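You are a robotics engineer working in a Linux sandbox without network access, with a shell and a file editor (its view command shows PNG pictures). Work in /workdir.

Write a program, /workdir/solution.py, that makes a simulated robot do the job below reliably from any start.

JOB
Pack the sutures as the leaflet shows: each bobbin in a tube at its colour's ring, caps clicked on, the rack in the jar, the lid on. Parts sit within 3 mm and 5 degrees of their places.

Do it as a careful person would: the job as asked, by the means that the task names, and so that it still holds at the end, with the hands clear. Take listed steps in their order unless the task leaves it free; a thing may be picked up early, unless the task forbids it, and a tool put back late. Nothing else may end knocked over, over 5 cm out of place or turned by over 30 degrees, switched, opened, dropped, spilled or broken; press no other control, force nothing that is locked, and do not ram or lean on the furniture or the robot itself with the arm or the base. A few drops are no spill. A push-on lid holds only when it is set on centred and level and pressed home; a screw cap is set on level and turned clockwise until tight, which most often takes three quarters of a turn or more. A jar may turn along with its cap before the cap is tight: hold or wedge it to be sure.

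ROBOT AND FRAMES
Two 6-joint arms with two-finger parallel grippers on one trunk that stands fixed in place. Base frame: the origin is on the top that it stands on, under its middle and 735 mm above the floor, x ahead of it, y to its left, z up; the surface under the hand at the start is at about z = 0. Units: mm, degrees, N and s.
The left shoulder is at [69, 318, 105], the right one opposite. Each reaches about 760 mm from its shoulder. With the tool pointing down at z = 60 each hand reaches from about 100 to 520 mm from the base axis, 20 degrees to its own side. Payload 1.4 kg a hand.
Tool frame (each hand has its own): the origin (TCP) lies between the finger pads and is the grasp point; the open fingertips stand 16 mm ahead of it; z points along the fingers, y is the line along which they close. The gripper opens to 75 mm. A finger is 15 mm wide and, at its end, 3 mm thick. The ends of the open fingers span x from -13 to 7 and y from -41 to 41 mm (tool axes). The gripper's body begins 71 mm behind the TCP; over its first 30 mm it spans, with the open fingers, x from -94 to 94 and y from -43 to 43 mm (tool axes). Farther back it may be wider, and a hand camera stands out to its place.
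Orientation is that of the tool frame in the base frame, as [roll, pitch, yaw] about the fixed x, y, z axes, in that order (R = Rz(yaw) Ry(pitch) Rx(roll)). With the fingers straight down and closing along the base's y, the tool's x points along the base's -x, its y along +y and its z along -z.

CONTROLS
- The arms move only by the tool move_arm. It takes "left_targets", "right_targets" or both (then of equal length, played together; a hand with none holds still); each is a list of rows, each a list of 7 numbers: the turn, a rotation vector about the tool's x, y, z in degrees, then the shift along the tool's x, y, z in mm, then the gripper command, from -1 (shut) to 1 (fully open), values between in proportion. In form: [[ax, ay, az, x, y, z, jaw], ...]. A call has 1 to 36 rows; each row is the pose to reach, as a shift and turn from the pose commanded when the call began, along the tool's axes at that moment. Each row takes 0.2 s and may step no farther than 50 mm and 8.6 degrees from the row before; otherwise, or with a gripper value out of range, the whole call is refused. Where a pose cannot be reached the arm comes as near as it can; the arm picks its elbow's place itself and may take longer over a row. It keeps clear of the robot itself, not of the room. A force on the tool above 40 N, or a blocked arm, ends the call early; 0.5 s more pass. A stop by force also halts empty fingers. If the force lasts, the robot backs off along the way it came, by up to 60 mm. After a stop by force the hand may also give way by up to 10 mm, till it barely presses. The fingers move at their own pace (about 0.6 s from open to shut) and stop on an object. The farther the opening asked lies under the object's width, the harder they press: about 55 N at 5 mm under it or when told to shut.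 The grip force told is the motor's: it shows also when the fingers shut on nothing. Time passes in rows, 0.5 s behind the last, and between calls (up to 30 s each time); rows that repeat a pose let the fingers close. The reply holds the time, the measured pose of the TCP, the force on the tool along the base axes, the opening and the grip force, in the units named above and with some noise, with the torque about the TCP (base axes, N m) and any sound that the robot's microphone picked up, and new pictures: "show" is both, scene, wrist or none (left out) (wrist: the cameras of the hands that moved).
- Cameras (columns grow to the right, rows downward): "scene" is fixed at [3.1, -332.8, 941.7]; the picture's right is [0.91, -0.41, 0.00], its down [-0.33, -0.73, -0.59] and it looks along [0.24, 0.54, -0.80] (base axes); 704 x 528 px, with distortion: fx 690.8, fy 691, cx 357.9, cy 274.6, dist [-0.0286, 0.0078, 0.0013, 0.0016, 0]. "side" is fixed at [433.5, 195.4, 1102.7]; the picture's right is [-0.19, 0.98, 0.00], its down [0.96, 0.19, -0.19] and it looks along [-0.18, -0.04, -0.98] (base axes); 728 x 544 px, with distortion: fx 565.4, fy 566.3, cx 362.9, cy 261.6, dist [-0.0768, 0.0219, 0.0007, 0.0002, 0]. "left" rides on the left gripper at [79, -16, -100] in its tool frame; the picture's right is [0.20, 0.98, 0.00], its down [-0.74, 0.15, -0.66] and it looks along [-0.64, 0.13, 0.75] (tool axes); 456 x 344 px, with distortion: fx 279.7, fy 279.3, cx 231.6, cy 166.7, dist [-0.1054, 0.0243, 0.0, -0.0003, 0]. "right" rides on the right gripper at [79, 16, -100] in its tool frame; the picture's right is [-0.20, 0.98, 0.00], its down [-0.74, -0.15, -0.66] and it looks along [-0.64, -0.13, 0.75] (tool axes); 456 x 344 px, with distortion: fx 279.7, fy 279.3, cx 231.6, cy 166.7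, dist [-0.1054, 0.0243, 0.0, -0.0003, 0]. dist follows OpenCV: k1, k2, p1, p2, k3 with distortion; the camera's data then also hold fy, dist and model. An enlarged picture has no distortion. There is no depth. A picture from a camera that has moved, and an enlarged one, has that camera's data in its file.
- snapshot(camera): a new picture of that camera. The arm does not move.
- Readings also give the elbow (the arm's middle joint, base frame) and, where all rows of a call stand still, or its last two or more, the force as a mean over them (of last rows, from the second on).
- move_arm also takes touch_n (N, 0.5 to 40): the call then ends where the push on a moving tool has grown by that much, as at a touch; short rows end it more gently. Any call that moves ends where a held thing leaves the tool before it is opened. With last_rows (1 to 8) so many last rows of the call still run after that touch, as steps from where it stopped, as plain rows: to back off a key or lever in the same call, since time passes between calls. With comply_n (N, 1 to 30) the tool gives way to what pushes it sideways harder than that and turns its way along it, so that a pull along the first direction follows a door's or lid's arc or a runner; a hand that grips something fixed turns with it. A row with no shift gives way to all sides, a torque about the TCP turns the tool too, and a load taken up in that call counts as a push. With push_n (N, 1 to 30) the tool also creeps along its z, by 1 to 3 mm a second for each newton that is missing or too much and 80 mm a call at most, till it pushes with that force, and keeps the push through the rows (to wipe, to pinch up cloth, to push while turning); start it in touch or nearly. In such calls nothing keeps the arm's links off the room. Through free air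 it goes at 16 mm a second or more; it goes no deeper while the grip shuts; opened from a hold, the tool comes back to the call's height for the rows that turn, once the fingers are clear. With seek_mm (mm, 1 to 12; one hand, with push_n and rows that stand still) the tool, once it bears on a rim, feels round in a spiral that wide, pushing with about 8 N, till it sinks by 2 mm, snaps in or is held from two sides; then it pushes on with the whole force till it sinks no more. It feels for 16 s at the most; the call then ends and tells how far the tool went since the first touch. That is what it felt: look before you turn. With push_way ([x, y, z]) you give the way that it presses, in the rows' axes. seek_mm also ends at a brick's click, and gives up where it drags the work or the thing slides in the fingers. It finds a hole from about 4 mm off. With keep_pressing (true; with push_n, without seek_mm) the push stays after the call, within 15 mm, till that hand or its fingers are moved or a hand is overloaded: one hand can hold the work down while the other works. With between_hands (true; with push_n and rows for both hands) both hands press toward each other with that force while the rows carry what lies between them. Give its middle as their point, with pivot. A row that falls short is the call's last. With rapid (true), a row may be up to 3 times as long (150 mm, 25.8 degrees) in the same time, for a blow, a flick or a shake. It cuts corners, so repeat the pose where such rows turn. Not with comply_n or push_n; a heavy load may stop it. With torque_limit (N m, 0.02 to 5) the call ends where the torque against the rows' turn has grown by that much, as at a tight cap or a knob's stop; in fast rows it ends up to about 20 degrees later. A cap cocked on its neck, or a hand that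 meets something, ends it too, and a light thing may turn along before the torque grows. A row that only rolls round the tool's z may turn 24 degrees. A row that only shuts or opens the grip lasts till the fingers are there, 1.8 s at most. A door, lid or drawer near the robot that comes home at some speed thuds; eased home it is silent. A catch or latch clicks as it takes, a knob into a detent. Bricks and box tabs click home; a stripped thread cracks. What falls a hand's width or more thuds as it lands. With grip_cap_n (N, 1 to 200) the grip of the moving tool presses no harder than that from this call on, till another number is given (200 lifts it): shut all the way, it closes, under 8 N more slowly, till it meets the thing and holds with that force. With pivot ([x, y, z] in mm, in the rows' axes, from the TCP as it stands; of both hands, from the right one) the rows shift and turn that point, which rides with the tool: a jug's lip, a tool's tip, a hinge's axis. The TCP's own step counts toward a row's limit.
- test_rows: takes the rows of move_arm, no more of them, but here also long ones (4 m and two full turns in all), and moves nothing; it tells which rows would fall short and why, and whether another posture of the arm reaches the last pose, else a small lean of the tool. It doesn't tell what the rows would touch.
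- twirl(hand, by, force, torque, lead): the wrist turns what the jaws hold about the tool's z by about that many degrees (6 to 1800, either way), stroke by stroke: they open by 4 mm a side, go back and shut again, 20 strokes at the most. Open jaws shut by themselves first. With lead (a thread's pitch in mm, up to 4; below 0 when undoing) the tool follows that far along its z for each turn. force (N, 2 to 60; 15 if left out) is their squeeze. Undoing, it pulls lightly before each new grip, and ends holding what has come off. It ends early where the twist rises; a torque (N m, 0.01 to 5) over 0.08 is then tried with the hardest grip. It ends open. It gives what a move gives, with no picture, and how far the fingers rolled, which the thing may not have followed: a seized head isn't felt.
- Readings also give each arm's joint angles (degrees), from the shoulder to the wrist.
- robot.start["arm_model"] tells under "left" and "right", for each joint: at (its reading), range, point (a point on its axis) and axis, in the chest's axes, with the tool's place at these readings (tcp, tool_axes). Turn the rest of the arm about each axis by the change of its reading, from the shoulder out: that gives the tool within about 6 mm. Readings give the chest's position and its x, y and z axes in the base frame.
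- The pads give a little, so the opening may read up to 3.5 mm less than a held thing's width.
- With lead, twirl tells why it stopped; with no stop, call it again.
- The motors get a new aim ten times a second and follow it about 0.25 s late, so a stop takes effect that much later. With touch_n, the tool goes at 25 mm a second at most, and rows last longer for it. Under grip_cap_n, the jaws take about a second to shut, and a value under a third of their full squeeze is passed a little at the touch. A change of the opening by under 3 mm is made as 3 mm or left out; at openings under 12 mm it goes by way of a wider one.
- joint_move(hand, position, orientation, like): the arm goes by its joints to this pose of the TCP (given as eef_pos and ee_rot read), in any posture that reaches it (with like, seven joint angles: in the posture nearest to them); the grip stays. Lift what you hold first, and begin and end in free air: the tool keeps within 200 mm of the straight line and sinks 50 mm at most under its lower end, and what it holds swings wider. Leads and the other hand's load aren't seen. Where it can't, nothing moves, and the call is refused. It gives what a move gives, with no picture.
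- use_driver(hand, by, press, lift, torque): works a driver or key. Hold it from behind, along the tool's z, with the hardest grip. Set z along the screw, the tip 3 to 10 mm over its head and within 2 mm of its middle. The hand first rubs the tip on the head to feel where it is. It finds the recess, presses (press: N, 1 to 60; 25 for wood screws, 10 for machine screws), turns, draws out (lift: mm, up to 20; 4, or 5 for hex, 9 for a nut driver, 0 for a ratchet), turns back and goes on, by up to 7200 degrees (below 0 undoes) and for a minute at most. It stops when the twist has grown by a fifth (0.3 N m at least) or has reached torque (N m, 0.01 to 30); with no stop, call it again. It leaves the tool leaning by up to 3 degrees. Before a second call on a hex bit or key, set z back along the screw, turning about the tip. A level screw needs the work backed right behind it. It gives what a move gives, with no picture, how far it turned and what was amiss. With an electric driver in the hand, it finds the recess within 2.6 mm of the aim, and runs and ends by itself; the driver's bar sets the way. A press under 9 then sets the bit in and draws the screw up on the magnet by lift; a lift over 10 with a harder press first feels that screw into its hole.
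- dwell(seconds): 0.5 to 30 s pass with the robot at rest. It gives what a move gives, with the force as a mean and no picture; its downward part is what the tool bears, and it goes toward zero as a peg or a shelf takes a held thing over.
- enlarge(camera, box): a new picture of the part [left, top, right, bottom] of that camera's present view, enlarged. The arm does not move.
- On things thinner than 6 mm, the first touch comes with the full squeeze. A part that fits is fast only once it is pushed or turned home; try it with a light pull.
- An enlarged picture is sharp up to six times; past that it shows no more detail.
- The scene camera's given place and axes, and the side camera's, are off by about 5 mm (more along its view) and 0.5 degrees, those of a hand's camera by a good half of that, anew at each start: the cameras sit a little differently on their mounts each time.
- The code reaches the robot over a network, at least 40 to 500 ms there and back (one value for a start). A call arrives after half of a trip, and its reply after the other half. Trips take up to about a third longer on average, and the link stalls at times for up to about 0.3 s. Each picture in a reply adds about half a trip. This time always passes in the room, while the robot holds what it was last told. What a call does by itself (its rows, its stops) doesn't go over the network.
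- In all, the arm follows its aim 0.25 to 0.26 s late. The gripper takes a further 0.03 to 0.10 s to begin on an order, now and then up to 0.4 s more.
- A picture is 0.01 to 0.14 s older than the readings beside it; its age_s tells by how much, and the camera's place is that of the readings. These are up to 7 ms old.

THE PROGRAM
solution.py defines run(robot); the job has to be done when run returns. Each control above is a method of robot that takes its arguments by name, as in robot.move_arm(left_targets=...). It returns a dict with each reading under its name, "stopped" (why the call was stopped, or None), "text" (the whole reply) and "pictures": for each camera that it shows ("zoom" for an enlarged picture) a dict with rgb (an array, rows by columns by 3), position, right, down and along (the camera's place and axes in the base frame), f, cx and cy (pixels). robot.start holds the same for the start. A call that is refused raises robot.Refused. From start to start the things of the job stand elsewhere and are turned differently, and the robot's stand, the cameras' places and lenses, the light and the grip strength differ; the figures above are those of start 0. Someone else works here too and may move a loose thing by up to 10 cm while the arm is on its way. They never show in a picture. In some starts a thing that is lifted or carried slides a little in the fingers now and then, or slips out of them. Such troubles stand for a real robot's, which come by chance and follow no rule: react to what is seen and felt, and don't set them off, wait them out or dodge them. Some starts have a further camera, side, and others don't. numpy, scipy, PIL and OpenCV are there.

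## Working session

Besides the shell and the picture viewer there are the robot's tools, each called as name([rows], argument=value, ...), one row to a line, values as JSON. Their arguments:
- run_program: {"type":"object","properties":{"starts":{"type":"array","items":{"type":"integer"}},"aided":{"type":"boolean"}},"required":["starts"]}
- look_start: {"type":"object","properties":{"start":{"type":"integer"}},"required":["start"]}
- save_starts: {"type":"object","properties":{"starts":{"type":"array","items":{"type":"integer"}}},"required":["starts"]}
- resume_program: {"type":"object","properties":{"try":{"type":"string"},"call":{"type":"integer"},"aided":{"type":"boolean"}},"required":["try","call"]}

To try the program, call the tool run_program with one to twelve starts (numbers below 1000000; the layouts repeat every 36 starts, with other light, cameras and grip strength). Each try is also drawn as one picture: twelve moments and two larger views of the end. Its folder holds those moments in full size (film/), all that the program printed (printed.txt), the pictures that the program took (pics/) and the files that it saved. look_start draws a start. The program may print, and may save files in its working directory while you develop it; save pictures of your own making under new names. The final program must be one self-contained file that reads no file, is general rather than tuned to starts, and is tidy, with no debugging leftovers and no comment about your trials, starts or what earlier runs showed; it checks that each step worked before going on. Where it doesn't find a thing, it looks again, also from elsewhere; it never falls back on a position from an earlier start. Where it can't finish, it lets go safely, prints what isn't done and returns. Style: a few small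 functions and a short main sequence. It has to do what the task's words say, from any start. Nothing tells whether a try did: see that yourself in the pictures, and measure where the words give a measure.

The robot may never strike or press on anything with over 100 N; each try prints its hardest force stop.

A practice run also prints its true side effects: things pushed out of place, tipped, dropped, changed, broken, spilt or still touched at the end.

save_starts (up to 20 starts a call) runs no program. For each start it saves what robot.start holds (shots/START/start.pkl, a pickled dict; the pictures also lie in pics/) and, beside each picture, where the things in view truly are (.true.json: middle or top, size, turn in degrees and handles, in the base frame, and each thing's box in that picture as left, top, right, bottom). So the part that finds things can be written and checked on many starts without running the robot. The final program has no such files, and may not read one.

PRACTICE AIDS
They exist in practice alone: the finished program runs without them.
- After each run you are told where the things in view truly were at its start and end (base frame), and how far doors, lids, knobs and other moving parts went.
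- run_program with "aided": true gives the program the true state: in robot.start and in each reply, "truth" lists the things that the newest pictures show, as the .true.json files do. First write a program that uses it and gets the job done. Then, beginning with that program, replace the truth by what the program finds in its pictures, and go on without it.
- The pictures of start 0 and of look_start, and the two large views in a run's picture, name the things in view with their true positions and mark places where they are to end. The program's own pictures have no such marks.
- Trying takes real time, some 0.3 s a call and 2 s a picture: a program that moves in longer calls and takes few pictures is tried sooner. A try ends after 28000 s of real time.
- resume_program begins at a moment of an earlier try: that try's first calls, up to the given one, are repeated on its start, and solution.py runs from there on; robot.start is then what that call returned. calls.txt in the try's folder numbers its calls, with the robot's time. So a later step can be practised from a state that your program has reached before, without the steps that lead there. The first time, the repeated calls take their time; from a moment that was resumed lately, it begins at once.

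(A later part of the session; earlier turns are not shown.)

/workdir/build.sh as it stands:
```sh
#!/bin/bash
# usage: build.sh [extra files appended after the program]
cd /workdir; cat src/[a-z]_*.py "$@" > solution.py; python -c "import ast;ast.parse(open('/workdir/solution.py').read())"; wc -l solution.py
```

```bash
cd /workdir; for s in 202 22 24 50; do echo == $s; cat runs/029_start$s/printed.txt; grep -E "MOVE .*(rack|lid|jar)|HOP|SEATED|SITS|RECOVER|PAIRING|done|TRUTH MOVED soak" runs/029_start$s/log.txt | cut -c1-220; done
```

```text
== 202
[138  461.6] PAIRING [0 2 4 3 1 5] total 0.20515226 margin 2.6913805
[617 1184.7] MOVE right full rack to jar cost 0.35 tilt 35 az 60 10 drop 0
[648 1248.5] SEATED full rack [ 2.87 -0.04  0.  ]
[648 1248.5] SITS full rack [ 2.48 -0.23  4.75] [-0.04  0.29]
[648 1248.5] RECOVER the full rack does not sit right
[652 1254.8] MOVE right full rack to jar cost 3.26 tilt 20 az 10 10 drop 0
[663 1264.9] HOP (4.7-0.1j) 0j 6.7
[668 1270.8] HOP (-0.5-0.5j) 0j 7.0
[673 1278.8] SEATED full rack [-2.9  -0.83  0.  ]
[673 1278.8] SITS full rack [-3.37 -1.15  4.98] [-0.08  0.33]
[673 1278.8] RECOVER the full rack does not sit right
[677 1285.0] MOVE right full rack to jar cost 3.25 tilt 20 az 10 10 drop 0
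[689 1296.3] HOP (-3.5-0.2j) (-1.7-0.2j) 6.6
[694 1302.1] HOP (-2.6-0j) (-1.7-0.2j) 6.7
[699 1308.0] HOP (-0.1-0.2j) (-1.7-0.2j) 7.0
[704 1316.5] SEATED full rack [-0.79 -0.6   0.  ]
[704 1316.5] SITS full rack [-1.11 -0.48  4.82] [-0.1   0.19]
[704 1316.5] MOVE right lid to jar cost 0.03 tilt 25 az 30 10 drop 0
[728 1360.1] SITS lid [  0.37   0.62 125.99] [-0.24  0.04]
[730 1369.7] done; real 951 cpu 255
== 22
[138  440.3] PAIRING [0 2 4 3 1 5] total 1.1245673 margin 2.093641
[605 1054.8] MOVE right full rack to jar cost 0.38 tilt 35 az 60 10 drop 0
[641 1118.6] SEATED full rack [ 2.94 -0.6   0.  ]
[641 1118.6] SITS full rack [ 2.9  -0.17  4.53] [0.11 0.14]
[641 1118.6] RECOVER the full rack does not sit right
[645 1124.1] MOVE right full rack to jar cost 3.19 tilt 20 az 10 10 drop 0
[656 1132.5] HOP (4.3-1.2j) 0j 6.1
[661 1137.4] HOP (-0.3-1.6j) 0j 6.4
[666 1142.5] HOP (0.6+0.1j) 0j 6.5
[671 1149.7] SEATED full rack [-1.9  -0.22  0.  ]
[671 1149.7] SITS full rack [-2.28  0.21  4.76] [0.08 0.11]
[671 1149.7] RECOVER the full rack does not sit right
[675 1154.8] MOVE right full rack to jar cost 3.19 tilt 20 az 10 10 drop 0
[688 1164.2] HOP (-3.1-0.4j) (-1.7-0.2j) 6.1
[693 1169.1] HOP (-2.2-0.3j) (-1.7-0.2j) 6.0
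[698 1173.9] HOP (-1.2-0.3j) (-1.7-0.2j) 6.2
[703 1178.9] HOP (1.5+0j) (-1.7-0.2j) 6.2
[708 1183.9] HOP (0.2+0j) (-1.7-0.2j) 6.0
[713 1191.2] SEATED full rack [0.06 0.12 0.  ]
[713 1191.2] SITS full rack [-0.2   0.51  4.63] [0.04 0.12]
[713 1191.2] MOVE right lid to jar cost 0.03 tilt 25 az 30 10 drop 0
[744 1234.8] SITS lid [ -0.17   0.5  126.31] [-0.27  0.08]
[746 1243.6] done; real 922 cpu 258
== 24
[120  388.3] PAIRING [0 2 4 3 1 5] total 0.26319605 margin 1.9317608
[578  983.1] MOVE right full rack to jar cost 1.64 tilt 45 az 10 0 drop 0
[610 1038.3] SEATED full rack [-0.49 -3.09  0.  ]
[610 1038.3] SITS full rack [-0.13 -3.44  4.24] [0.01 0.18]
[610 1038.3] RECOVER the full rack does not sit right
[610 1038.3] MOVE right full rack to jar cost 5.41 tilt 35 az 360 0 drop 0
[626 1049.8] HOP (-2.6-2.7j) 0j 4.1
[631 1054.1] HOP (-2-0.9j) 0j 4.6
[636 1058.6] HOP (-1.5+0.7j) 0j 4.6
[641 1063.1] HOP (-0.8+1.1j) 0j 4.7
[646 1067.7] HOP (-0.7+1.3j) 0j 4.7
[651 1072.2] HOP (-0.4+0.8j) 0j 4.6
[656 1080.0] SEATED full rack [ 2.6 -1.1  0. ]
[656 1080.0] SITS full rack [ 2.92 -1.39  4.17] [0.11 0.18]
[656 1080.0] RECOVER the full rack does not sit right
[658 1082.5] MOVE right full rack to jar cost 5.24 tilt 35 az 360 0 drop 0
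[673 1094.1] HOP (0.8-2.1j) (2.1-1.3j) 3.7
[678 1098.5] HOP (0.5-1j) (2.1-1.3j) 4.0
[683 1103.0] HOP (0.2-0.8j) (2.1-1.3j) 4.0
[688 1110.3] SEATED full rack [1.01 0.11 0.  ]
[688 1110.3] SITS full rack [ 1.69 -0.16  4.04] [-0.02  0.17]
[688 1110.3] MOVE right lid to jar cost 0.21 tilt 35 az 20 0 drop 0
[712 1147.6] SITS lid [ -0.21   0.43 126.52] [-0.28 -0.03]
[714 1156.5] done; real 871 cpu 242
== 50
[113  368.9] PAIRING [0 2 4 3 1 5] total 0.82371247 margin 2.7093368
[255  550.8] MOVE right rack to spot cost 0.86 tilt 25 az 90 -20 drop 0
[582 1032.9] MOVE right jar to spot cost 1.36 tilt 60 az 20 20 drop 0
[589 1043.1] TRUTH MOVED soaking jar [718.0, -307.0, 67.0] -> [721.0, -306.0, 68.0] yaw -98.0 -95.0 tilt 1
[591 1045.5] TRUTH MOVED soaking jar [721.0, -306.0, 68.0] -> [715.0, -305.0, 91.0] yaw -95.0 -95.0 tilt 1
[593 1053.6] TRUTH MOVED soaking jar [715.0, -305.0, 91.0] -> [495.0, -97.0, 225.0] yaw -95.0 -95.0 tilt 8
[594 1060.6] TRUTH MOVED soaking jar [495.0, -97.0, 225.0] -> [273.0, -17.0, 114.0] yaw -95.0 -93.0 tilt 1
[596 1063.0] TRUTH MOVED soaking jar [273.0, -17.0, 114.0] -> [268.0, -22.0, 98.0] yaw -93.0 -93.0 tilt 0
[600 1067.4] TRUTH MOVED soaking jar [268.0, -22.0, 98.0] -> [267.0, -22.0, 83.0] yaw -93.0 -94.0 tilt 0
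[601 1069.8] TRUTH MOVED soaking jar [267.0, -22.0, 83.0] -> [268.0, -21.0, 67.0] yaw -94.0 -94.0 tilt 0
[604 1073.2] MOVE right full rack to jar cost 0.24 tilt 30 az 30 50 drop 0
[630 1121.3] SEATED full rack [ 2.95 -0.75  0.  ]
[630 1121.3] SITS full rack [ 2.97 -0.69  4.68] [ 0.26 -0.04]
[630 1121.3] RECOVER the full rack does not sit right
[638 1135.8] MOVE right full rack to jar cost 1.29 tilt 5 az 170 170 drop 0
[649 1149.3] HOP (2.8-0.1j) 0j 4.5
[654 1154.1] HOP (-0.5-0.6j) 0j 4.2
[659 1166.6] SEATED full rack [-0.75 -1.06  0.  ]
[659 1166.6] SITS full rack [-0.38 -0.8   4.46] [ 0.16 -0.09]
[659 1166.6] MOVE right lid to jar cost 0.02 tilt 20 az 20 50 drop 0
[685 1208.8] SITS lid [ -0.81   0.4  125.82] [-0.06 -0.07]
[687 1219.0] done; real 877 cpu 235
```

```bash
cd /workdir; ./build.sh dev/debug.py dev/x_slip.py; cat dev/r1.py
```

```text
1818 solution.py
import sys,re
for s in sys.argv[2:]:
    print('==',s);n=0
    for l in open(f'/workdir/runs/{sys.argv[1]}_start{s}/log.txt'):
        l=l.replace('np.float64','').replace('np.complex128','').replace('fallen ','~').rstrip()
        if 'FORCED' in l: n=0;print(l)
        elif 'EXAMINED' in l:
            r=eval(l[l.index('[(('):] if '[((' in l else '[]');n+=1
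            if r and max(r)[0]>.5: print(l[:13],'EXAM#',n,max(r))
        elif ' TRUE ' in l: T=l
        elif 'RETRIEVED' in l: print(l, [t for t in eval(T[T.index('[('):]) if t[2]>5 or 'cap' not in t[0] and t[1][2] not in(38,40)] if 'held' not in l and 'stand' not in l and '[(' in T else '')
        elif re.search('RECOVER (?!forced)|PICK.*cost [0-9]|LAY|stopped|TROUBLE',l): print(l[:150])
```

run_program(starts=[205,3,24,8], aided=true)

```text
start 205: the program ran to its end; ended at 2957 s after 1079 calls; force stops 0; side effects: none; picture: runs/030_start205/film.png
truly, at the start (base frame, mm): tube rack middle [292.0, 187.0, 59.0], turned -91.0 degrees; suture tube middle [458.0, 480.0, 41.0], turned -2.0 degrees; suture bobbin middle [243.0, 432.0, 35.0], turned -32.0 degrees; suture tube middle [456.0, 440.0, 41.0], turned -2.0 degrees; suture bobbin middle [307.0, 534.0, 35.0], turned -32.0 degrees; suture tube middle [455.0, 400.0, 41.0], turned -2.0 degrees; suture bobbin middle [200.0, 365.0, 35.0], turned -32.0 degrees; suture tube middle [453.0, 360.0, 41.0], turned -2.0 degrees; suture bobbin middle [286.0, 500.0, 35.0], turned -32.0 degrees; suture tube middle [452.0, 320.0, 41.0], turned -2.0 degrees; suture bobbin middle [222.0, 398.0, 35.0], turned -32.0 degrees; suture tube middle [450.0, 280.0, 41.0], turned -2.0 degrees; suture bobbin middle [264.0, 466.0, 35.0], turned -32.0 degrees; soaking jar middle [482.0, -116.0, 67.0], turned -28.0 degrees; steel lid middle [431.0, 81.0, 19.0], turned 5.0 degrees; tube cap middle [252.0, 39.0, 12.0], turned -17.0 degrees
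truly, at the end (base frame, mm): tube rack middle [291.0, 187.0, 59.0], turned -90.0 degrees; suture tube middle [275.0, 215.0, 40.0], turned -93.0 degrees; suture bobbin middle [259.0, 187.0, 38.0], turned -81.0 degrees; suture tube middle [275.0, 160.0, 40.0], turned 29.0 degrees; suture bobbin middle [244.0, 367.0, 6.0], turned -49.0 degrees; suture tube middle [307.0, 214.0, 40.0], turned -102.0 degrees; suture bobbin middle [200.0, 364.0, 35.0], turned -32.0 degrees; suture tube middle [323.0, 188.0, 40.0], turned -139.0 degrees; suture bobbin middle [350.0, 328.0, 6.0], turned -160.0 degrees; suture tube middle [259.0, 187.0, 40.0], turned -21.0 degrees; suture bobbin middle [307.0, 214.0, 38.0], turned -135.0 degrees; suture tube middle [508.0, 229.0, 9.0], turned -5.0 degrees; suture bobbin middle [275.0, 214.0, 38.0], turned -133.0 degrees; soaking jar middle [482.0, -116.0, 67.0], turned -28.0 degrees; steel lid middle [431.0, 81.0, 19.0], turned 5.0 degrees; tube cap middle [253.0, 38.0, 12.0], turned -17.0 degrees
tube standing; tube NOT FOUND; bobbin FAILED the bobbin cannot be stood up; bobbin FAILED the bobbin cannot be stood up; cap standing; cap standing;

start 3: the program ran to its end; ended at 4081 s after 1555 calls; force stops 0; side effects: none; picture: runs/030_start3/film.png
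truly, at the start (base frame, mm): tube rack middle [277.0, 181.0, 59.0], turned -86.0 degrees; suture tube middle [465.0, 349.0, 41.0], turned -1.0 degrees; suture bobbin middle [246.0, 396.0, 35.0], turned 16.0 degrees; suture tube middle [464.0, 309.0, 41.0], turned -1.0 degrees; suture bobbin middle [212.0, 511.0, 35.0], turned 16.0 degrees; suture tube middle [463.0, 269.0, 41.0], turned -1.0 degrees; suture bobbin middle [268.0, 319.0, 35.0], turned 16.0 degrees; suture tube middle [462.0, 229.0, 41.0], turned -1.0 degrees; suture bobbin middle [223.0, 473.0, 35.0], turned 16.0 degrees; suture tube middle [461.0, 189.0, 41.0], turned -1.0 degrees; suture bobbin middle [257.0, 357.0, 35.0], turned 16.0 degrees; suture tube middle [460.0, 149.0, 41.0], turned -1.0 degrees; suture bobbin middle [235.0, 434.0, 35.0], turned 16.0 degrees; soaking jar middle [473.0, -152.0, 67.0], turned -108.0 degrees; steel lid middle [439.0, 40.0, 19.0], turned -3.0 degrees; tube cap middle [203.0, 24.0, 12.0], turned 19.0 degrees
truly, at the end (base frame, mm): tube rack middle [276.0, 182.0, 59.0], turned -89.0 degrees; suture tube middle [290.0, 210.0, 40.0], turned -102.0 degrees; suture bobbin middle [244.0, 180.0, 38.0], turned -46.0 degrees; suture tube middle [292.0, 155.0, 40.0], turned -22.0 degrees; suture bobbin middle [262.0, 155.0, 38.0], turned 73.0 degrees; suture tube middle [261.0, 154.0, 40.0], turned -152.0 degrees; suture bobbin middle [292.0, 155.0, 38.0], turned -8.0 degrees; suture tube middle [340.0, 179.0, 9.0], turned 17.0 degrees; suture bobbin middle [223.0, 473.0, 35.0], turned 16.0 degrees; suture tube middle [259.0, 210.0, 40.0], turned -59.0 degrees; suture bobbin middle [291.0, 209.0, 38.0], turned -57.0 degrees; suture tube middle [244.0, 181.0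, 40.0], turned 1.0 degrees; suture bobbin middle [258.0, 209.0, 38.0], turned -44.0 degrees; soaking jar middle [473.0, -152.0, 67.0], turned -108.0 degrees; steel lid middle [439.0, 40.0, 19.0], turned -3.0 degrees; tube cap middle [292.0, 155.0, 73.0], turned 59.0 degrees
tube NOT FOUND; tube standing; bobbin standing; bobbin standing; cap standing; cap NOT FOUND;

start 24: the program ran to its end; ended at 1763 s after 768 calls; force stops 0; side effects: soak cap on the floor; picture: runs/030_start24/film.png
truly, at the start (base frame, mm): tube rack middle [356.0, -237.0, 59.0], turned -45.0 degrees; suture tube middle [229.0, 90.0, 41.0], turned 27.0 degrees; suture bobbin middle [161.0, -194.0, 35.0], turned 29.0 degrees; suture tube middle [247.0, 55.0, 41.0], turned 27.0 degrees; suture bobbin middle [103.0, -89.0, 35.0], turned 29.0 degrees; suture tube middle [265.0, 19.0, 41.0], turned 27.0 degrees; suture bobbin middle [200.0, -264.0, 35.0], turned 29.0 degrees; suture tube middle [283.0, -17.0, 41.0], turned 27.0 degrees; suture bobbin middle [122.0, -124.0, 35.0], turned 29.0 degrees; suture tube middle [301.0, -53.0, 41.0], turned 27.0 degrees; suture bobbin middle [180.0, -229.0, 35.0], turned 29.0 degrees; suture tube middle [319.0, -88.0, 41.0], turned 27.0 degrees; suture bobbin middle [141.0, -159.0, 35.0], turned 29.0 degrees; soaking jar middle [583.0, -330.0, 67.0], turned 28.0 degrees; steel lid middle [466.0, -120.0, 19.0], turned 137.0 degrees; tube cap middle [362.0, -422.0, 12.0], turned 65.0 degrees
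truly, at the end (base frame, mm): tube rack middle [355.0, -237.0, 59.0], turned -45.0 degrees; suture tube middle [325.0, -229.0, 40.0], turned 5.0 degrees; suture bobbin middle [332.0, -259.0, 38.0], turned 64.0 degrees; suture tube middle [332.0, -259.0, 40.0], turned -14.0 degrees; suture bobbin middle [363.0, -266.0, 38.0], turned 2.0 degrees; suture tube middle [175.0, -119.0, 9.0], turned -118.0 degrees; suture bobbin middle [199.0, -265.0, 35.0], turned 29.0 degrees; suture tube middle [363.0, -267.0, 40.0], turned 77.0 degrees; suture bobbin middle [122.0, -124.0, 35.0], turned 29.0 degrees; suture tube middle [346.0, -206.0, 40.0], turned -77.0 degrees; suture bobbin middle [347.0, -206.0, 38.0], turned 31.0 degrees; suture tube middle [357.0, -55.0, 23.0], turned 27.0 degrees; suture bobbin middle [325.0, -229.0, 38.0], turned 0.0 degrees; soaking jar middle [583.0, -330.0, 67.0], turned 28.0 degrees; steel lid middle [466.0, -120.0, 19.0], turned 137.0 degrees; tube cap middle [-249.0, -207.0, -727.0], turned -61.0 degrees
tube NOT FOUND; tube FAILED the fallen tube is out of reach; bobbin NOT FOUND; bobbin standing; cap standing; cap FAILED the fallen cap is out of reach;

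start 8: the program ran to its end; ended at 2294 s after 893 calls; force stops 0; side effects: none; picture: runs/030_start8/film.png
truly, at the start (base frame, mm): tube rack middle [246.0, 201.0, 59.0], turned 94.0 degrees; suture tube middle [466.0, 429.0, 41.0], turned -12.0 degrees; suture bobbin middle [225.0, 433.0, 35.0], turned -28.0 degrees; suture tube middle [458.0, 390.0, 41.0], turned -12.0 degrees; suture bobbin middle [283.0, 538.0, 35.0], turned -28.0 degrees; suture tube middle [449.0, 351.0, 41.0], turned -12.0 degrees; suture bobbin middle [187.0, 362.0, 35.0], turned -28.0 degrees; suture tube middle [441.0, 312.0, 41.0], turned -12.0 degrees; suture bobbin middle [263.0, 503.0, 35.0], turned -28.0 degrees; suture tube middle [433.0, 273.0, 41.0], turned -12.0 degrees; suture bobbin middle [206.0, 397.0, 35.0], turned -28.0 degrees; suture tube middle [425.0, 233.0, 41.0], turned -12.0 degrees; suture bobbin middle [244.0, 468.0, 35.0], turned -28.0 degrees; soaking jar middle [423.0, -141.0, 67.0], turned 87.0 degrees; steel lid middle [433.0, 115.0, 19.0], turned 2.0 degrees; tube cap middle [198.0, 78.0, 12.0], turned -30.0 degrees
truly, at the end (base frame, mm): tube rack middle [245.0, 203.0, 59.0], turned 93.0 degrees; suture tube middle [227.0, 229.0, 40.0], turned -102.0 degrees; suture bobbin middle [276.0, 205.0, 38.0], turned -137.0 degrees; suture tube middle [259.0, 230.0, 40.0], turned -132.0 degrees; suture bobbin middle [260.0, 231.0, 38.0], turned -117.0 degrees; suture tube middle [449.0, 351.0, 41.0], turned -12.0 degrees; suture bobbin middle [174.0, 298.0, 6.0], turned -99.0 degrees; suture tube middle [276.0, 204.0, 40.0], turned 28.0 degrees; suture bobbin middle [264.0, 503.0, 35.0], turned -28.0 degrees; suture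 tube middle [231.0, 175.0, 40.0], turned -82.0 degrees; suture bobbin middle [230.0, 175.0, 38.0], turned -103.0 degrees; suture tube middle [340.0, 196.0, 8.0], turned 84.0 degrees; suture bobbin middle [245.0, 468.0, 35.0], turned -28.0 degrees; soaking jar middle [423.0, -141.0, 67.0], turned 87.0 degrees; steel lid middle [433.0, 115.0, 19.0], turned 2.0 degrees; tube cap middle [259.0, 230.0, 73.0], turned 50.0 degrees
tube NOT FOUND; tube NOT FOUND; bobbin standing; bobbin FAILED the fallen bobbin is out of reach; cap standing; cap standing;
```

```bash
cd /workdir; python dev/r1.py 030 205 3 24 8 2>&1 | cut -c1-230
```

```text
== 205
[148  475.1] FORCED DROP tube [413. 306. 153.]
[164  540.7]  EXAM# 2 (0.6, '~tube', [354.0, 340.0, 0.0], 170)
[164  540.7] PICK ~tube cost 1.08 tilt 0 az 350 tip 0
[164  540.7] LAY 2.18 25 tilt 0 [363. 389.  21.] 260
[190  626.8]  EXAM# 3 (0.62, '~tube', [364.0, 388.0, 0.0], 80)
[190  626.8] PICK ~tube cost 2.75 tilt -25 az 80 tip 90
[190  626.8] LAY 0.99 25 tilt 65 [359. 419.  63.] 60
[217  715.1]  EXAM# 4 (0.68, 'tube', [366.0, 429.0, 1.0], 0)
[217  715.1] RETRIEVED tube standing 
[280  822.3] FORCED DROP tube [548. 276. 166.]
[386 1256.4] RETRIEVED tube NOT FOUND [('e tube', [365.0, 427.0, 36.0], 0, -150.0), ('e tube', [478.0, 232.0, 8.0], 90, 174.0)]
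[472 1399.2] FORCED DROP bobbin [350. 205. 157.]
[498 1504.3]  EXAM# 2 (0.82, '~bobbin', [451.0, 237.0, 1.0], 2)
[498 1504.3] PICK ~bobbin cost 1.53 tilt 10 az 2 tip 0
[498 1504.3] LAY 2.68 25 tilt 10 [379. 257.  21.] 100
[525 1587.7]  EXAM# 3 (0.6, '~bobbin', [373.0, 299.0, -1.0], 100)
[525 1587.7] PICK ~bobbin cost 2.71 tilt 0 az 280 tip 0
[525 1587.7] LAY 2.45 25 tilt 0 [357. 306.  21.] 110
[551 1672.0]  EXAM# 4 (0.67, '~bobbin', [358.0, 309.0, -2.0], -69)
[551 1672.0] PICK ~bobbin cost 3.2 tilt 0 az -69 tip 0
[551 1672.0] LAY 2.45 25 tilt 0 [357. 310.  21.] 290
[577 1749.5]  EXAM# 5 (0.65, '~bobbin', [358.0, 309.0, -2.0], -70)
[577 1749.5] PICK ~bobbin cost 2.94 tilt 0 az -70 tip 0
[577 1749.5] LAY 2.45 25 tilt 0 [357. 310.  21.] 290
[602 1825.6]  EXAM# 6 (0.67, '~bobbin', [358.0, 309.0, -1.0], -70)
[602 1825.6] PICK ~bobbin cost 2.46 tilt 0 az -70 tip 0
[602 1825.6] LAY 2.45 25 tilt 0 [358. 310.  21.] 290
[629 1903.5]  EXAM# 7 (0.68, '~bobbin', [358.0, 309.0, -2.0], -70)
[629 1903.5] PICK ~bobbin cost 2.98 tilt 0 az 290 tip 0
[629 1903.5] LAY 2.63 25 tilt 0 [360. 339.  21.] 270
[643 1933.3] RETRIEVED bobbin FAILED the bobbin cannot be stood up [('bobbin', [350.0, 327.0, 6.0], 90, -160.0), ('e tube', [508.0, 229.0, 9.0], 90, -5.0)]
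[682 2003.3] FORCED DROP bobbin [331. 234. 158.]
[701 2081.2]  EXAM# 2 (0.68, '~bobbin', [321.0, 298.0, -1.0], -90)
[701 2081.2] PICK ~bobbin cost 2.14 tilt 0 az 90 tip 0
[701 2081.2] LAY 2.58 25 tilt 0 [360. 345.  21.] 90
[727 2164.4]  EXAM# 3 (0.68, '~bobbin', [363.0, 306.0, -1.0], -90)
[727 2164.4] PICK ~bobbin cost 2.09 tilt 0 az 90 tip 0
[727 2164.4] LAY 2.47 25 tilt 0 [363. 306.  21.] 110
[753 2247.9]  EXAM# 4 (0.68, '~bobbin', [364.0, 306.0, -1.0], -70)
[753 2247.9] PICK ~bobbin cost 2.16 tilt 0 az -70 tip 0
[753 2247.9] LAY 2.47 25 tilt 0 [363. 307.  21.] 290
[779 2324.9]  EXAM# 5 (0.66, '~bobbin', [365.0, 307.0, -1.0], -70)
[779 2324.9] PICK ~bobbin cost 2.69 tilt 0 az -70 tip 0
[779 2324.9] LAY 2.45 25 tilt 0 [357. 308.  21.] 290
[804 2401.4]  EXAM# 6 (0.66, '~bobbin', [358.0, 307.0, -2.0], -70)
[804 2401.4] PICK ~bobbin cost 2.77 tilt 0 az -70 tip 0
[804 2401.4] LAY 2.45 25 tilt 0 [357. 308.  21.] 290
[829 2477.6]  EXAM# 7 (0.67, '~bobbin', [358.0, 308.0, -1.0], -70)
[829 2477.6] PICK ~bobbin cost 2.26 tilt 0 az -70 tip 0
[829 2477.6] LAY 2.45 25 tilt 0 [358. 309.  21.] 290
[843 2506.4] RETRIEVED bobbin FAILED the bobbin cannot be stood up [('bobbin', [244.0, 367.0, 6.0], 90, -49.0), ('bobbin', [349.0, 327.0, 6.0], 90, -160.0), ('e tube', [508.0, 229.0, 9.0], 90, -5.0)]
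[907 2605.8] FORCED DROP cap [253.  39. 156.]
[914 2632.4]  EXAM# 1 (0.74, 'cap', [254.0, 36.0, 3.0], 0)
[914 2632.4] RETRIEVED cap standing 
[926 2657.7] FORCED DROP cap [313. 147. 160.]
[944 2731.2]  EXAM# 3 (0.7, 'cap', [305.0, 91.0, 1.0], 0)
[944 2731.2] RETRIEVED cap standing 
== 3
[150  462.7] FORCED DROP tube [497. 215. 173.]
[244  804.3] RETRIEVED tube NOT FOUND [('e tube', [409.0, 250.0, 23.0], 114, -86.0)]
[281  857.7] FORCED DROP tube [373. 226. 158.]
[293  894.8]  EXAM# 1 (0.57, '~tube', [338.0, 230.0, 2.0], 131)
[293  894.8] PICK ~tube cost 0.72 tilt 0 az 311 tip 0
[293  894.8] LAY 2.11 25 tilt 0 [370. 269.  21.] 100
[319  968.6]  EXAM# 2 (0.7, '~tube', [370.0, 268.0, 1.0], -80)
[319  968.6] PICK ~tube cost 2.52 tilt -25 az -80 tip 90
[319  968.6] LAY 1.09 25 tilt 65 [382. 386.  63.] 70
[362 1135.3]  EXAM# 7 (0.73, '~tube', [407.0, 345.0, 2.0], -65)
[362 1135.3] PICK ~tube cost 0.95 tilt 10 az -65 tip 0
[362 1135.3] LAY 2.13 25 tilt 10 [383. 398.  21.] 90
[389 1210.8]  EXAM# 8 (0.7, '~tube', [384.0, 400.0, 2.0], 90)
[389 1210.8] PICK ~tube cost 1.96 tilt -25 az 90 tip 90
[389 1210.8] LAY 1.04 25 tilt 65 [381. 390.  63.] 70
[418 1290.6]  EXAM# 9 (0.65, 'tube', [385.0, 403.0, 1.0], 0)
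[418 1290.6] RETRIEVED tube standing 
[537 1459.3] FORCED DROP bobbin [310. 181. 155.]
[549 1503.2]  EXAM# 1 (0.78, '~bobbin', [362.0, 199.0, 0.0], -40)
[549 1503.2] PICK ~bobbin cost 1.1 tilt 0 az -40 tip 0
[549 1503.2] LAY 2.62 25 tilt 0 [386. 168.  21.] 260
[582 1590.8]  EXAM# 3 (0.66, '~bobbin', [387.0, 167.0, -0.0], -100)
[582 1590.8] PICK ~bobbin cost 3.91 tilt -32 az -100 tip 90
[582 1590.8] LAY 0.73 25 tilt 58 [383. 144.  53.] 290
[611 1672.0]  EXAM# 5 (0.67, '~bobbin', [385.0, 167.0, -1.0], -100)
[611 1672.0] PICK ~bobbin cost 2.6 tilt 0 az -100 tip 0
[611 1672.0] LAY 2.61 25 tilt 0 [362. 111.  21.] 240
[648 1759.6]  EXAM# 7 (0.73, '~bobbin', [363.0, 111.0, -0.0], -120)
[648 1759.6] PICK ~bobbin cost 3.97 tilt -32 az -120 tip 90
[648 1759.6] LAY 0.73 25 tilt 58 [384. 144.  53.] 290
[673 1825.3]  EXAM# 8 (0.86, 'bobbin', [392.0, 130.0, 0.0], 0)
[673 1825.3] RETRIEVED bobbin standing 
[712 1885.9] FORCED DROP bobbin [291. 206. 155.]
[724 1927.1]  EXAM# 1 (0.75, '~bobbin', [256.0, 262.0, 1.0], -176)
[724 1927.1] PICK ~bobbin cost 0.9 tilt 0 az 4 tip 0
[724 1927.1] LAY 2.53 25 tilt 0 [368. 279.  21.] 260
[754 2010.9]  EXAM# 2 (0.64, '~bobbin', [368.0, 234.0, -1.0], -100)
[754 2010.9] PICK ~bobbin cost 2.75 tilt 0 az -100 tip 0
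[754 2010.9] LAY 2.5 24 tilt 0 [376. 259.  21.] 270
[789 2091.4]  EXAM# 3 (0.62, '~bobbin', [378.0, 299.0, -1.0], 89)
[789 2091.4] PICK ~bobbin cost 2.04 tilt 0 az 89 tip 0
[789 2091.4] LAY 2.45 25 tilt 0 [370. 298.  21.] 80
[816 2169.3]  EXAM# 4 (0.66, '~bobbin', [362.0, 259.0, -1.0], -100)
[816 2169.3] PICK ~bobbin cost 2.6 tilt 0 az 80 tip 0
[816 2169.3] LAY 2.48 25 tilt 0 [370. 276.  21.] 260
[843 2254.1]  EXAM# 5 (0.65, '~bobbin', [372.0, 276.0, -0.0], 80)
[843 2254.1] PICK ~bobbin cost 3.67 tilt -32 az 80 tip 90
[843 2254.1] LAY 0.8 24 tilt 58 [368. 285.  53.] 290
[875 2339.0]  EXAM# 6 (0.81, 'bobbin', [374.0, 271.0, 0.0], 0)
[875 2339.0] RETRIEVED bobbin standing 
[1007 2529.4] FORCED DROP cap [203.  21. 148.]
[1014 2554.6] EXAM# 1 (0.78, 'cap', [203.0, 18.0, 1.0], 0)
[1014 2554.6] RETRIEVED cap standing 
[1026 2579.9] FORCED DROP cap [267. 161. 159.]
[1041 2633.7] EXAM# 2 (0.87, 'upturned cap^', [244.0, 25.0, 2.0], 0)
[1041 2633.7] PICK upturned cap cost 0.81 tilt 0 az -60 tip 0
[1041 2633.7] LAY 1.4 25 tilt 0 [379. 128.  24.] 50
[1063 2690.3] EXAM# 3 (0.88, 'upturned cap^', [380.0, 131.0, 1.0], 0)
[1063 2690.3] PICK upturned cap cost 1.75 tilt 45 az -70 tip -80
[1063 2690.3] LAY 1.85 24 tilt -35 [377. 126.  23.] 240
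[1099 2790.4] EXAM# 6 (0.58, '~cap', [380.0, 134.0, 1.0], 63)
[1099 2790.4] PICK ~cap cost 0.65 tilt 5 az 243 tip 0
[1099 2790.4] LAY 1.48 25 tilt 5 [387. 136.  24.] 290
[1126 2859.4] EXAM# 8 (0.57, '~cap', [394.0, 129.0, 1.0], -70)
[1126 2859.4] PICK ~cap cost 0.38 tilt 5 az 290 tip 0
[1126 2859.4] LAY 1.64 25 tilt 5 [363. 114.  24.] 210
[1154 2940.4] EXAM# 10 (0.54, '~cap', [367.0, 119.0, 2.0], 30)
[1190 3075.9] EXAM# 17 (0.67, 'upturned cap^', [451.0, 151.0, 28.0], 0)
[1190 3075.9] PICK upturned cap cost 0.72 tilt 5 az -20 tip 0
[1190 3075.9] LAY 1.37 25 tilt 5 [387. 133.  24.] 80
[1224 3156.6] EXAM# 21 (0.53, '~cap', [368.0, 119.0, 1.0], 28)
[1383 3730.5] EXAM# 48 (0.55, '~cap', [181.0, 23.0, 1.0], 19)
[1432 3900.4] RETRIEVED cap NOT FOUND [('bobbin', [261.0, 155.0, 38.0], 180, 73.0), ('e tube', [340.0, 179.0, 9.0], 90, 17.0)]
[1509 4015.4] RECOVER the cap is not where it was
== 24
[131  398.3] FORCED DROP tube [402. -30. 164.]
[236  758.6] RETRIEVED tube NOT FOUND [('e tube', [357.0, -55.0, 23.0], 62, 27.0)]
[269  804.3] FORCED DROP tube [281. -15. 153.]
[310  961.0]  EXAM# 5 (0.61, '~tube', [153.0, -108.0, -0.0], 153)
[310  961.0] RETRIEVED tube FAILED the ~tube is out of reach [('e tube', [175.0, -119.0, 9.0], 90, -118.0), ('e tube', [357.0, -55.0, 23.0], 62, 27.0)]
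[411 1084.8] FORCED DROP bobbin [ 208. -215.  160.]
[418 1103.3] RETRIEVED bobbin NOT FOUND [('e tube', [175.0, -119.0, 9.0], 90, -118.0), ('e tube', [357.0, -55.0, 23.0], 62, 27.0)]
[450 1143.4] FORCED DROP bobbin [ 212. -196.  161.]
[463 1187.9]  EXAM# 1 (0.81, 'bobbin', [168.0, -189.0, 26.0], 0)
[463 1187.9] RETRIEVED bobbin standing 
[546 1298.2] FORCED DROP cap [ 361. -310.  158.]
[553 1322.3]  EXAM# 1 (0.75, 'cap', [398.0, -355.0, 2.0], 0)
[553 1322.3] RETRIEVED cap standing 
[566 1345.6] FORCED DROP cap [ 449. -330.  178.]
[587 1419.1]  EXAM# 4 (0.58, 'upturned cap^', [461.0, -423.0, 32.0], 0)
[587 1419.1] PICK upturned cap cost 0.26 tilt 45 az -20 tip -80
[587 1419.1] LAY 1.92 23 tilt -35 [ 461. -290.   23.] 90
[601 1453.8]  EXAM# 6 (0.57, 'upturned cap^', [460.0, -423.0, 32.0], 0)
[601 1453.8] PICK upturned cap cost 0.26 tilt 45 az -20 tip -80
[601 1453.8] LAY 2.01 20 tilt -35 [ 452. -297.   23.] 90
[611 1471.9]  EXAM# 7 (0.57, 'upturned cap^', [459.0, -423.0, 32.0], 0)
[611 1471.9] PICK upturned cap cost 0.25 tilt 45 az -20 tip -80
[611 1471.9] LAY 2.05 21 tilt -35 [ 451. -297.   23.] 90
[650 1594.0]  EXAM# 14 (0.65, '~cap', [583.0, -368.0, -0.0], 82)
[650 1594.0] RETRIEVED cap FAILED the ~cap is out of reach [('e tube', [175.0, -119.0, 9.0], 90, -118.0), ('e tube', [357.0, -55.0, 23.0], 62, 27.0)]
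[652 1600.3] RECOVER the cap is not where it was
[731 1705.1] RECOVER the cap is not where it was
[735 1713.2] RECOVER the cap is not where it was
== 8
[154  454.3] FORCED DROP tube [453. 351. 158.]
[161  474.6] RETRIEVED tube NOT FOUND []
[175  495.1] FORCED DROP tube [334. 187. 158.]
[335 1105.1] RETRIEVED tube NOT FOUND [('e tube', [343.0, 189.0, 9.0], 90, 83.0)]
[441 1272.1] FORCED DROP bobbin [249. 395. 156.]
[453 1316.5]  EXAM# 1 (0.77, '~bobbin', [262.0, 404.0, -0.0], 152)
[453 1316.5] PICK ~bobbin cost 2.23 tilt 0 az 332 tip 0
[453 1316.5] LAY 2.52 25 tilt 0 [358. 381.  21.] 270
[482 1402.9]  EXAM# 2 (0.77, '~bobbin', [364.0, 340.0, -1.0], -89)
[482 1402.9] PICK ~bobbin cost 2.24 tilt 0 az 91 tip 0
[482 1402.9] LAY 2.5 25 tilt 0 [364. 405.  21.] 270
[510 1495.0]  EXAM# 3 (0.77, '~bobbin', [364.0, 364.0, -0.0], -90)
[510 1495.0] PICK ~bobbin cost 3.88 tilt -32 az 90 tip 90
[510 1495.0] LAY 0.63 25 tilt 58 [357. 429.  53.] 50
[537 1577.6]  EXAM# 4 (0.85, 'bobbin', [365.0, 439.0, 1.0], 0)
[537 1577.6] RETRIEVED bobbin standing 
[577 1642.7] FORCED DROP bobbin [223. 275. 156.]
[588 1669.2]  EXAM# 1 (0.78, '~bobbin', [192.0, 295.0, -1.0], -9)
[588 1669.2] RETRIEVED bobbin FAILED the ~bobbin is out of reach [('bobbin', [174.0, 298.0, 6.0], 90, -99.0), ('e tube', [343.0, 189.0, 9.0], 90, 83.0)]
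[676 1796.2] FORCED DROP cap [244. 190. 164.]
[698 1879.3]  EXAM# 3 (0.72, 'cap', [256.0, 133.0, 3.0], 0)
[698 1879.3] RETRIEVED cap standing 
[709 1901.2] FORCED DROP cap [229. 227. 158.]
[724 1951.5]  EXAM# 2 (0.86, 'upturned cap^', [382.0, 211.0, 1.0], 0)
[724 1951.5] PICK upturned cap cost 1.9 tilt 45 az 50 tip -80
[724 1951.5] LAY 1.85 25 tilt -35 [338.  39.  23.] 230
[747 1996.6]    l 11rows last[-7.13  0.15 10.11 -1.  ] pos[335.8  37.9  31.9] F[-3.2  4.9 -0.2] open 19.8 gf 42.9 {'touch_n': 6} {'stopped': "stopped 
[756 2030.9]  EXAM# 3 (0.7, '~cap', [338.0, 49.0, 1.0], 47)
[756 2030.9] PICK ~cap cost 0.65 tilt 5 az 407 tip 0
[756 2030.9] LAY 1.56 25 tilt 5 [347.  34.  24.] 200
[781 2111.5]  EXAM# 4 (0.64, '~cap', [347.0, 34.0, 4.0], -159)
[781 2111.5] PICK ~cap cost 0.79 tilt 45 az 21 tip -80
[781 2111.5] LAY 1.87 25 tilt -35 [343.  22.  23.] 230
[803 2150.0]    l 11rows last[-7.15  0.07 10.11 -1.  ] pos[341.9  21.8  28.7] F[ 0.6 -2.7  0.8] open 20.9 gf 42.5 {'touch_n': 6} {'stopped': "stopped 
[811 2174.6]  EXAM# 5 (0.8, 'cap', [349.0, 28.0, 1.0], 0)
[811 2174.6] RETRIEVED cap standing 
```

```bash
cd /workdir; awk '/FORCED DROP tube \[334/{f=1} f' runs/030_start8/log.txt | grep -E "STANCES|EXAMINED| TRUE |RETRIEVED" | sed 's/np.float64//g; s/np.complex128//g; s/fallen /~/g' | head -24 | cut -c1-260; awk '/FORCED DROP tube \[334/{f=1} f' runs/030_start8/log.txt | grep -E "fit " | head -24 | cut -c1-200
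```

```text
[183  522.9] STANCES (320+190j) [(0.53, 'tube', (304+214j), (1.0)), (0.48, '~tube', (343+190j), (1.0)), (0.46, '~tube', (343+191j), (1.0))]
[187  539.9] TRUE [('e tube', [343.0, 189.0, 9.0], 90, 83.0), ('be cap', [198.0, 78.0, 12.0], 0, -30.0)]
[187  539.9] EXAMINED (304+214j) [((0.28), 'tube', [300.0, 197.0, 0.0], 0), ((0.16), '~tube', [306.0, 244.0, 0.0], 83), ((0.15), '~tube', [302.0, 194.0, 1.0], -95)]
[191  555.7] TRUE [('e tube', [343.0, 189.0, 9.0], 90, 83.0), ('be cap', [198.0, 78.0, 12.0], 0, -30.0)]
[191  555.7] EXAMINED (343+190j) [((0.15), 'tube', [325.0, 198.0, 1.0], 0), ((0.31), '~tube', [319.0, 194.0, 0.0], 169), ((0.32), '~tube', [366.0, 185.0, -1.0], -10)]
[193  559.8] STANCES (320+90j) [(0.35, 'tube', (282+50j), (1.0)), (0.34, '~tube', (265+77j), (1.0)), (0.34, '~tube', (267+43j), (1.0))]
[196  574.0] STANCES (220+190j) [(0.44, '~tube', (248+145j), (1.0)), (0.42, '~tube', (235+147j), (1.0)), (0.4, '~tube', (224+151j), (1.0))]
[200  590.5] TRUE [('e tube', [343.0, 189.0, 9.0], 90, 83.0), ('be cap', [198.0, 78.0, 12.0], 0, -30.0)]
[200  590.5] EXAMINED (248+145j) [((0.09), 'tube', [268.0, 150.0, 1.0], 0), ((0.34), '~tube', [252.0, 163.0, 3.0], 50), ((0.31), '~tube', [218.0, 126.0, -1.0], -132)]
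[203  606.7] STANCES (420+190j) [(0.36, '~tube', (404+176j), (1.0)), (0.36, '~tube', (404+181j), (1.0)), (0.33, '~tube', (381+160j), (1.0))]
[205  611.1] STANCES (320+290j) [(0.44, 'tube', (281+250j), (1.0)), (0.32, '~tube', (277+294j), (1.0)), (0.32, '~tube', (287+293j), (1.0))]
[211  631.2] TRUE [('e tube', [343.0, 189.0, 9.0], 90, 83.0), ('be cap', [198.0, 78.0, 12.0], 0, -30.0)]
[211  631.2] EXAMINED (281+250j) [((0.21), 'tube', [287.0, 244.0, 0.0], 0), ((0.23), '~tube', [244.0, 260.0, 1.0], 163), ((0.21), '~tube', [292.0, 244.0, 1.0], -18)]
[213  636.3] STANCES (220+90j) [(0.46, '~tube', (251+71j), (1.0)), (0.45, 'tube', (239+42j), (27.0)), (0.44, '~tube', (254+75j), (1.0))]
[217  653.2] TRUE [('e tube', [343.0, 189.0, 9.0], 90, 83.0), ('be cap', [198.0, 78.0, 12.0], 0, -30.0)]
[217  653.2] EXAMINED (251+71j) [((0.1), 'tube', [271.0, 53.0, 2.0], 0), ((0.21), '~tube', [245.0, 86.0, 1.0], 56), ((0.24), '~tube', [217.0, 45.0, 0.0], -126)]
[221  669.1] TRUE [('e tube', [343.0, 189.0, 9.0], 90, 83.0), ('be cap', [198.0, 78.0, 12.0], 0, -30.0)]
[221  669.1] EXAMINED (239+42j) [((0.27), '~tube', [242.0, 86.0, -0.0], 61), ((0.23), 'tube', [256.0, 55.0, 27.0], 0), ((0.19), '~tube', [224.0, 40.0, 3.0], -115)]
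[224  679.6] STANCES (420+90j) [(0.32, '~tube', (385+39j), (1.0)), (0.3, '~tube', (391+36j), (1.0)), (0.28, '~tube', (377+46j), (1.0))]
[226  686.2] STANCES (220+290j) [(0.44, 'tube', (226+249j), (1.0)), (0.4, 'tube', (195+334j), (27.0)), (0.36, '~tube', (237+337j), (1.0))]
[231  700.9] TRUE [('e tube', [343.0, 189.0, 9.0], 90, 83.0), ('be cap', [198.0, 78.0, 12.0], 0, -30.0)]
[231  700.9] EXAMINED (226+249j) [((0.11), 'tube', [223.0, 254.0, 1.0], 0), ((0.1), '~tube', [269.0, 251.0, -0.0], 5), ((0.13), '~tube', [221.0, 247.0, 1.0], -173)]
[233  705.8] STANCES (420+290j) [(0.39, 'tube', (469+345j), (27.0)), (0.32, '~tube', (408+325j), (1.0)), (0.3, '~tube', (408+327j), (1.0))]
[238  724.8] STANCES (320-10j) [(0.41, '~tube', (267+41j), (1.0)), (0.35, '~tube', (265+36j), (1.0)), (0.35, '~tube', (267+40j), (1.0))]
[180  508.8]  fit tube pic178 share 0.12 at[428.6 234.5   5.6] lean[-0.  -0.4] moved[ 0.6 -1.6  0.9  0.1  0.1  0. ] TRUTH-fit[ 4.5 38.8 -0.6] tilt 0
[180  508.8]  fit tube pic180 share 0.29 at[426.3 235.1   5.2] lean[ 0.1 -0.7] moved[-0.4  0.1  0.6  0.2 -0.2 -0. ] TRUTH-fit[ 6.7 38.4 -0.2] tilt 0
[187  539.9]  fit tube pic185 share 0.29 at[300.6 196.7   0.7] lean[ 0.1 -0.2] moved[ 0.9  0.3 -0.3  0.2  0.1  0. ] TRUTH-fit[ 42.3  -7.5 -27.7] tilt 90
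[187  539.9]  fit tube pic187 share 0.30 at[300.2 197.1   0.1] lean[ 0.4 -0.3] moved[-0.1 -0.4 -0.9  0.3  0.4 -0. ] TRUTH-fit[ 42.6  -7.9 -27.1] tilt 90
[187  539.9]  fit fallen tube pic185 share 0.20 at[306.5 243.6   0.5] lean[0.  0.1] moved[ 1.5 -0.5 -0.5  0.   0.1 -0.8] TRUTH-fit[ 36.5 -54.7   0. ] tilt 90
[187  539.9]  fit fallen tube pic187 share 0.18 at[304.7 243.3   1.7] lean[0. 0.] moved[-0.2 -0.   0.7  0.   0.   0.2] TRUTH-fit[ 38.3 -54.3  -1.2] tilt 90
[187  539.9]  fit fallen tube pic185 share 0.25 at[301.9 194.5   0.9] lean[0.  0.1] moved[-0.9  1.1 -0.1 -0.  -0.1  1.1] TRUTH-fit[41.1 -5.5 -0.4] tilt 90
[187  539.9]  fit fallen tube pic187 share 0.19 at[299.4 190.9   0.8] lean[0.  0.1] moved[ 0.4  0.8 -0.2 -0.  -0.1  0. ] TRUTH-fit[43.6 -1.9 -0.3] tilt 90
[191  555.7]  fit tube pic189 share 0.22 at[324.6 198.3   0.6] lean[-0.1 -0.2] moved[ 0.3 -0.7 -0.4  0.2 -0.1 -0. ] TRUTH-fit[ 18.5  -9.2 -27.6] tilt 90
[191  555.7]  fit tube pic191 share 0.18 at[321.3 198.8   0.8] lean[ 0.4 -0.2] moved[-0.1  0.4 -0.2  0.2  0.4 -0. ] TRUTH-fit[ 21.5  -9.6 -27.8] tilt 90
[191  555.7]  fit fallen tube pic189 share 0.35 at[317.8 197.4   2.1] lean[-0.4  0.1] moved[ 1.1  0.1  1.1 -0.   0.4  0. ] TRUTH-fit[25.3 -8.4 -1.6] tilt 90
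[191  555.7]  fit fallen tube pic191 share 0.40 at[318.9 193.9   0.3] lean[ 0.2 -0. ] moved[-0.2  1.6 -0.7 -0.  -0.2  1.3] TRUTH-fit[24.  -4.9  0.2] tilt 90
[191  555.7]  fit fallen tube pic189 share 0.33 at[367.8 186.4  -0.7] lean[ 0.3 -0.1] moved[ 0.2 -0.5 -1.7  0.   0.3  0.6] TRUTH-fit[-24.8   2.6   1.2] tilt 90
[191  555.7]  fit fallen tube pic191 share 0.37 at[366. 185.  -1.] lean[ 0.3 -0. ] moved[-0.1 -0.5 -2.  -0.   0.3  2.2] TRUTH-fit[-23.    4.    1.5] tilt 90
[200  590.5]  fit tube pic198 share 0.11 at[265.2 150.4   0.5] lean[ 0.1 -0. ] moved[-0.4  0.2 -0.5  0.   0.1 -0. ] TRUTH-fit[ 77.7  38.6 -27.5] tilt 90
[200  590.5]  fit tube pic200 share 0.18 at[268.4 149.6   0.8] lean[0.2 0.4] moved[-0.9 -0.6 -0.2 -0.4  0.2  0. ] TRUTH-fit[ 74.5  39.2 -27.8] tilt 90
[200  590.5]  fit fallen tube pic198 share 0.36 at[254.3 163.4   1.1] lean[0.1 0.1] moved[-0.4 -0.4  0.1  0.   0.1 -1.7] TRUTH-fit[88.7 25.6 -0.6] tilt 90
[200  590.5]  fit fallen tube pic200 share 0.39 at[252.1 162.8   2.7] lean[0.2 0.3] moved[-0.5 -0.3  1.7 -0.   0.4  0.5] TRUTH-fit[90.8 26.2 -2.2] tilt 90
[200  590.5]  fit fallen tube pic198 share 0.30 at[220.7 126.3   1. ] lean[0.1 0.1] moved[-0.1 -0.7  0.   0.  -0.1 -2.2] TRUTH-fit[122.3  62.7  -0.5] tilt 90
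[200  590.5]  fit fallen tube pic200 share 0.39 at[218.3 126.1  -0.8] lean[0. 0.] moved[ 0.3 -1.1 -1.8  0.  -0.  -1.5] TRUTH-fit[124.7  62.9   1.3] tilt 90
[211  631.2]  fit tube pic208 share 0.09 at[286.9 245.3   0.7] lean[ 0.  -0.1] moved[ 0.  -0.1 -0.3  0.1  0.  -0. ] TRUTH-fit[ 56.1 -56.2 -27.7] tilt 90
[211  631.2]  fit tube pic211 share 0.38 at[287.  243.8   0.5] lean[-0.4 -0.3] moved[ 0.1 -0.5 -0.5  0.3 -0.4  0. ] TRUTH-fit[ 56.3 -54.6 -27.5] tilt 90
[211  631.2]  fit fallen tube pic208 share 0.26 at[243.9 259.9   0.5] lean[ 0. -0.] moved[-0.4  0.8 -0.5 -0.  -0.1  1.8] TRUTH-fit[ 99.1 -70.9  -0. ] tilt 90
[211  631.2]  fit fallen tube pic211 share 0.21 at[243.6 260.2   1.2] lean[-0.1  0. ] moved[ 0.  -0.7  0.2  0.   0.1 -0.5] TRUTH-fit[ 99.4 -71.2  -0.7] tilt 90
```

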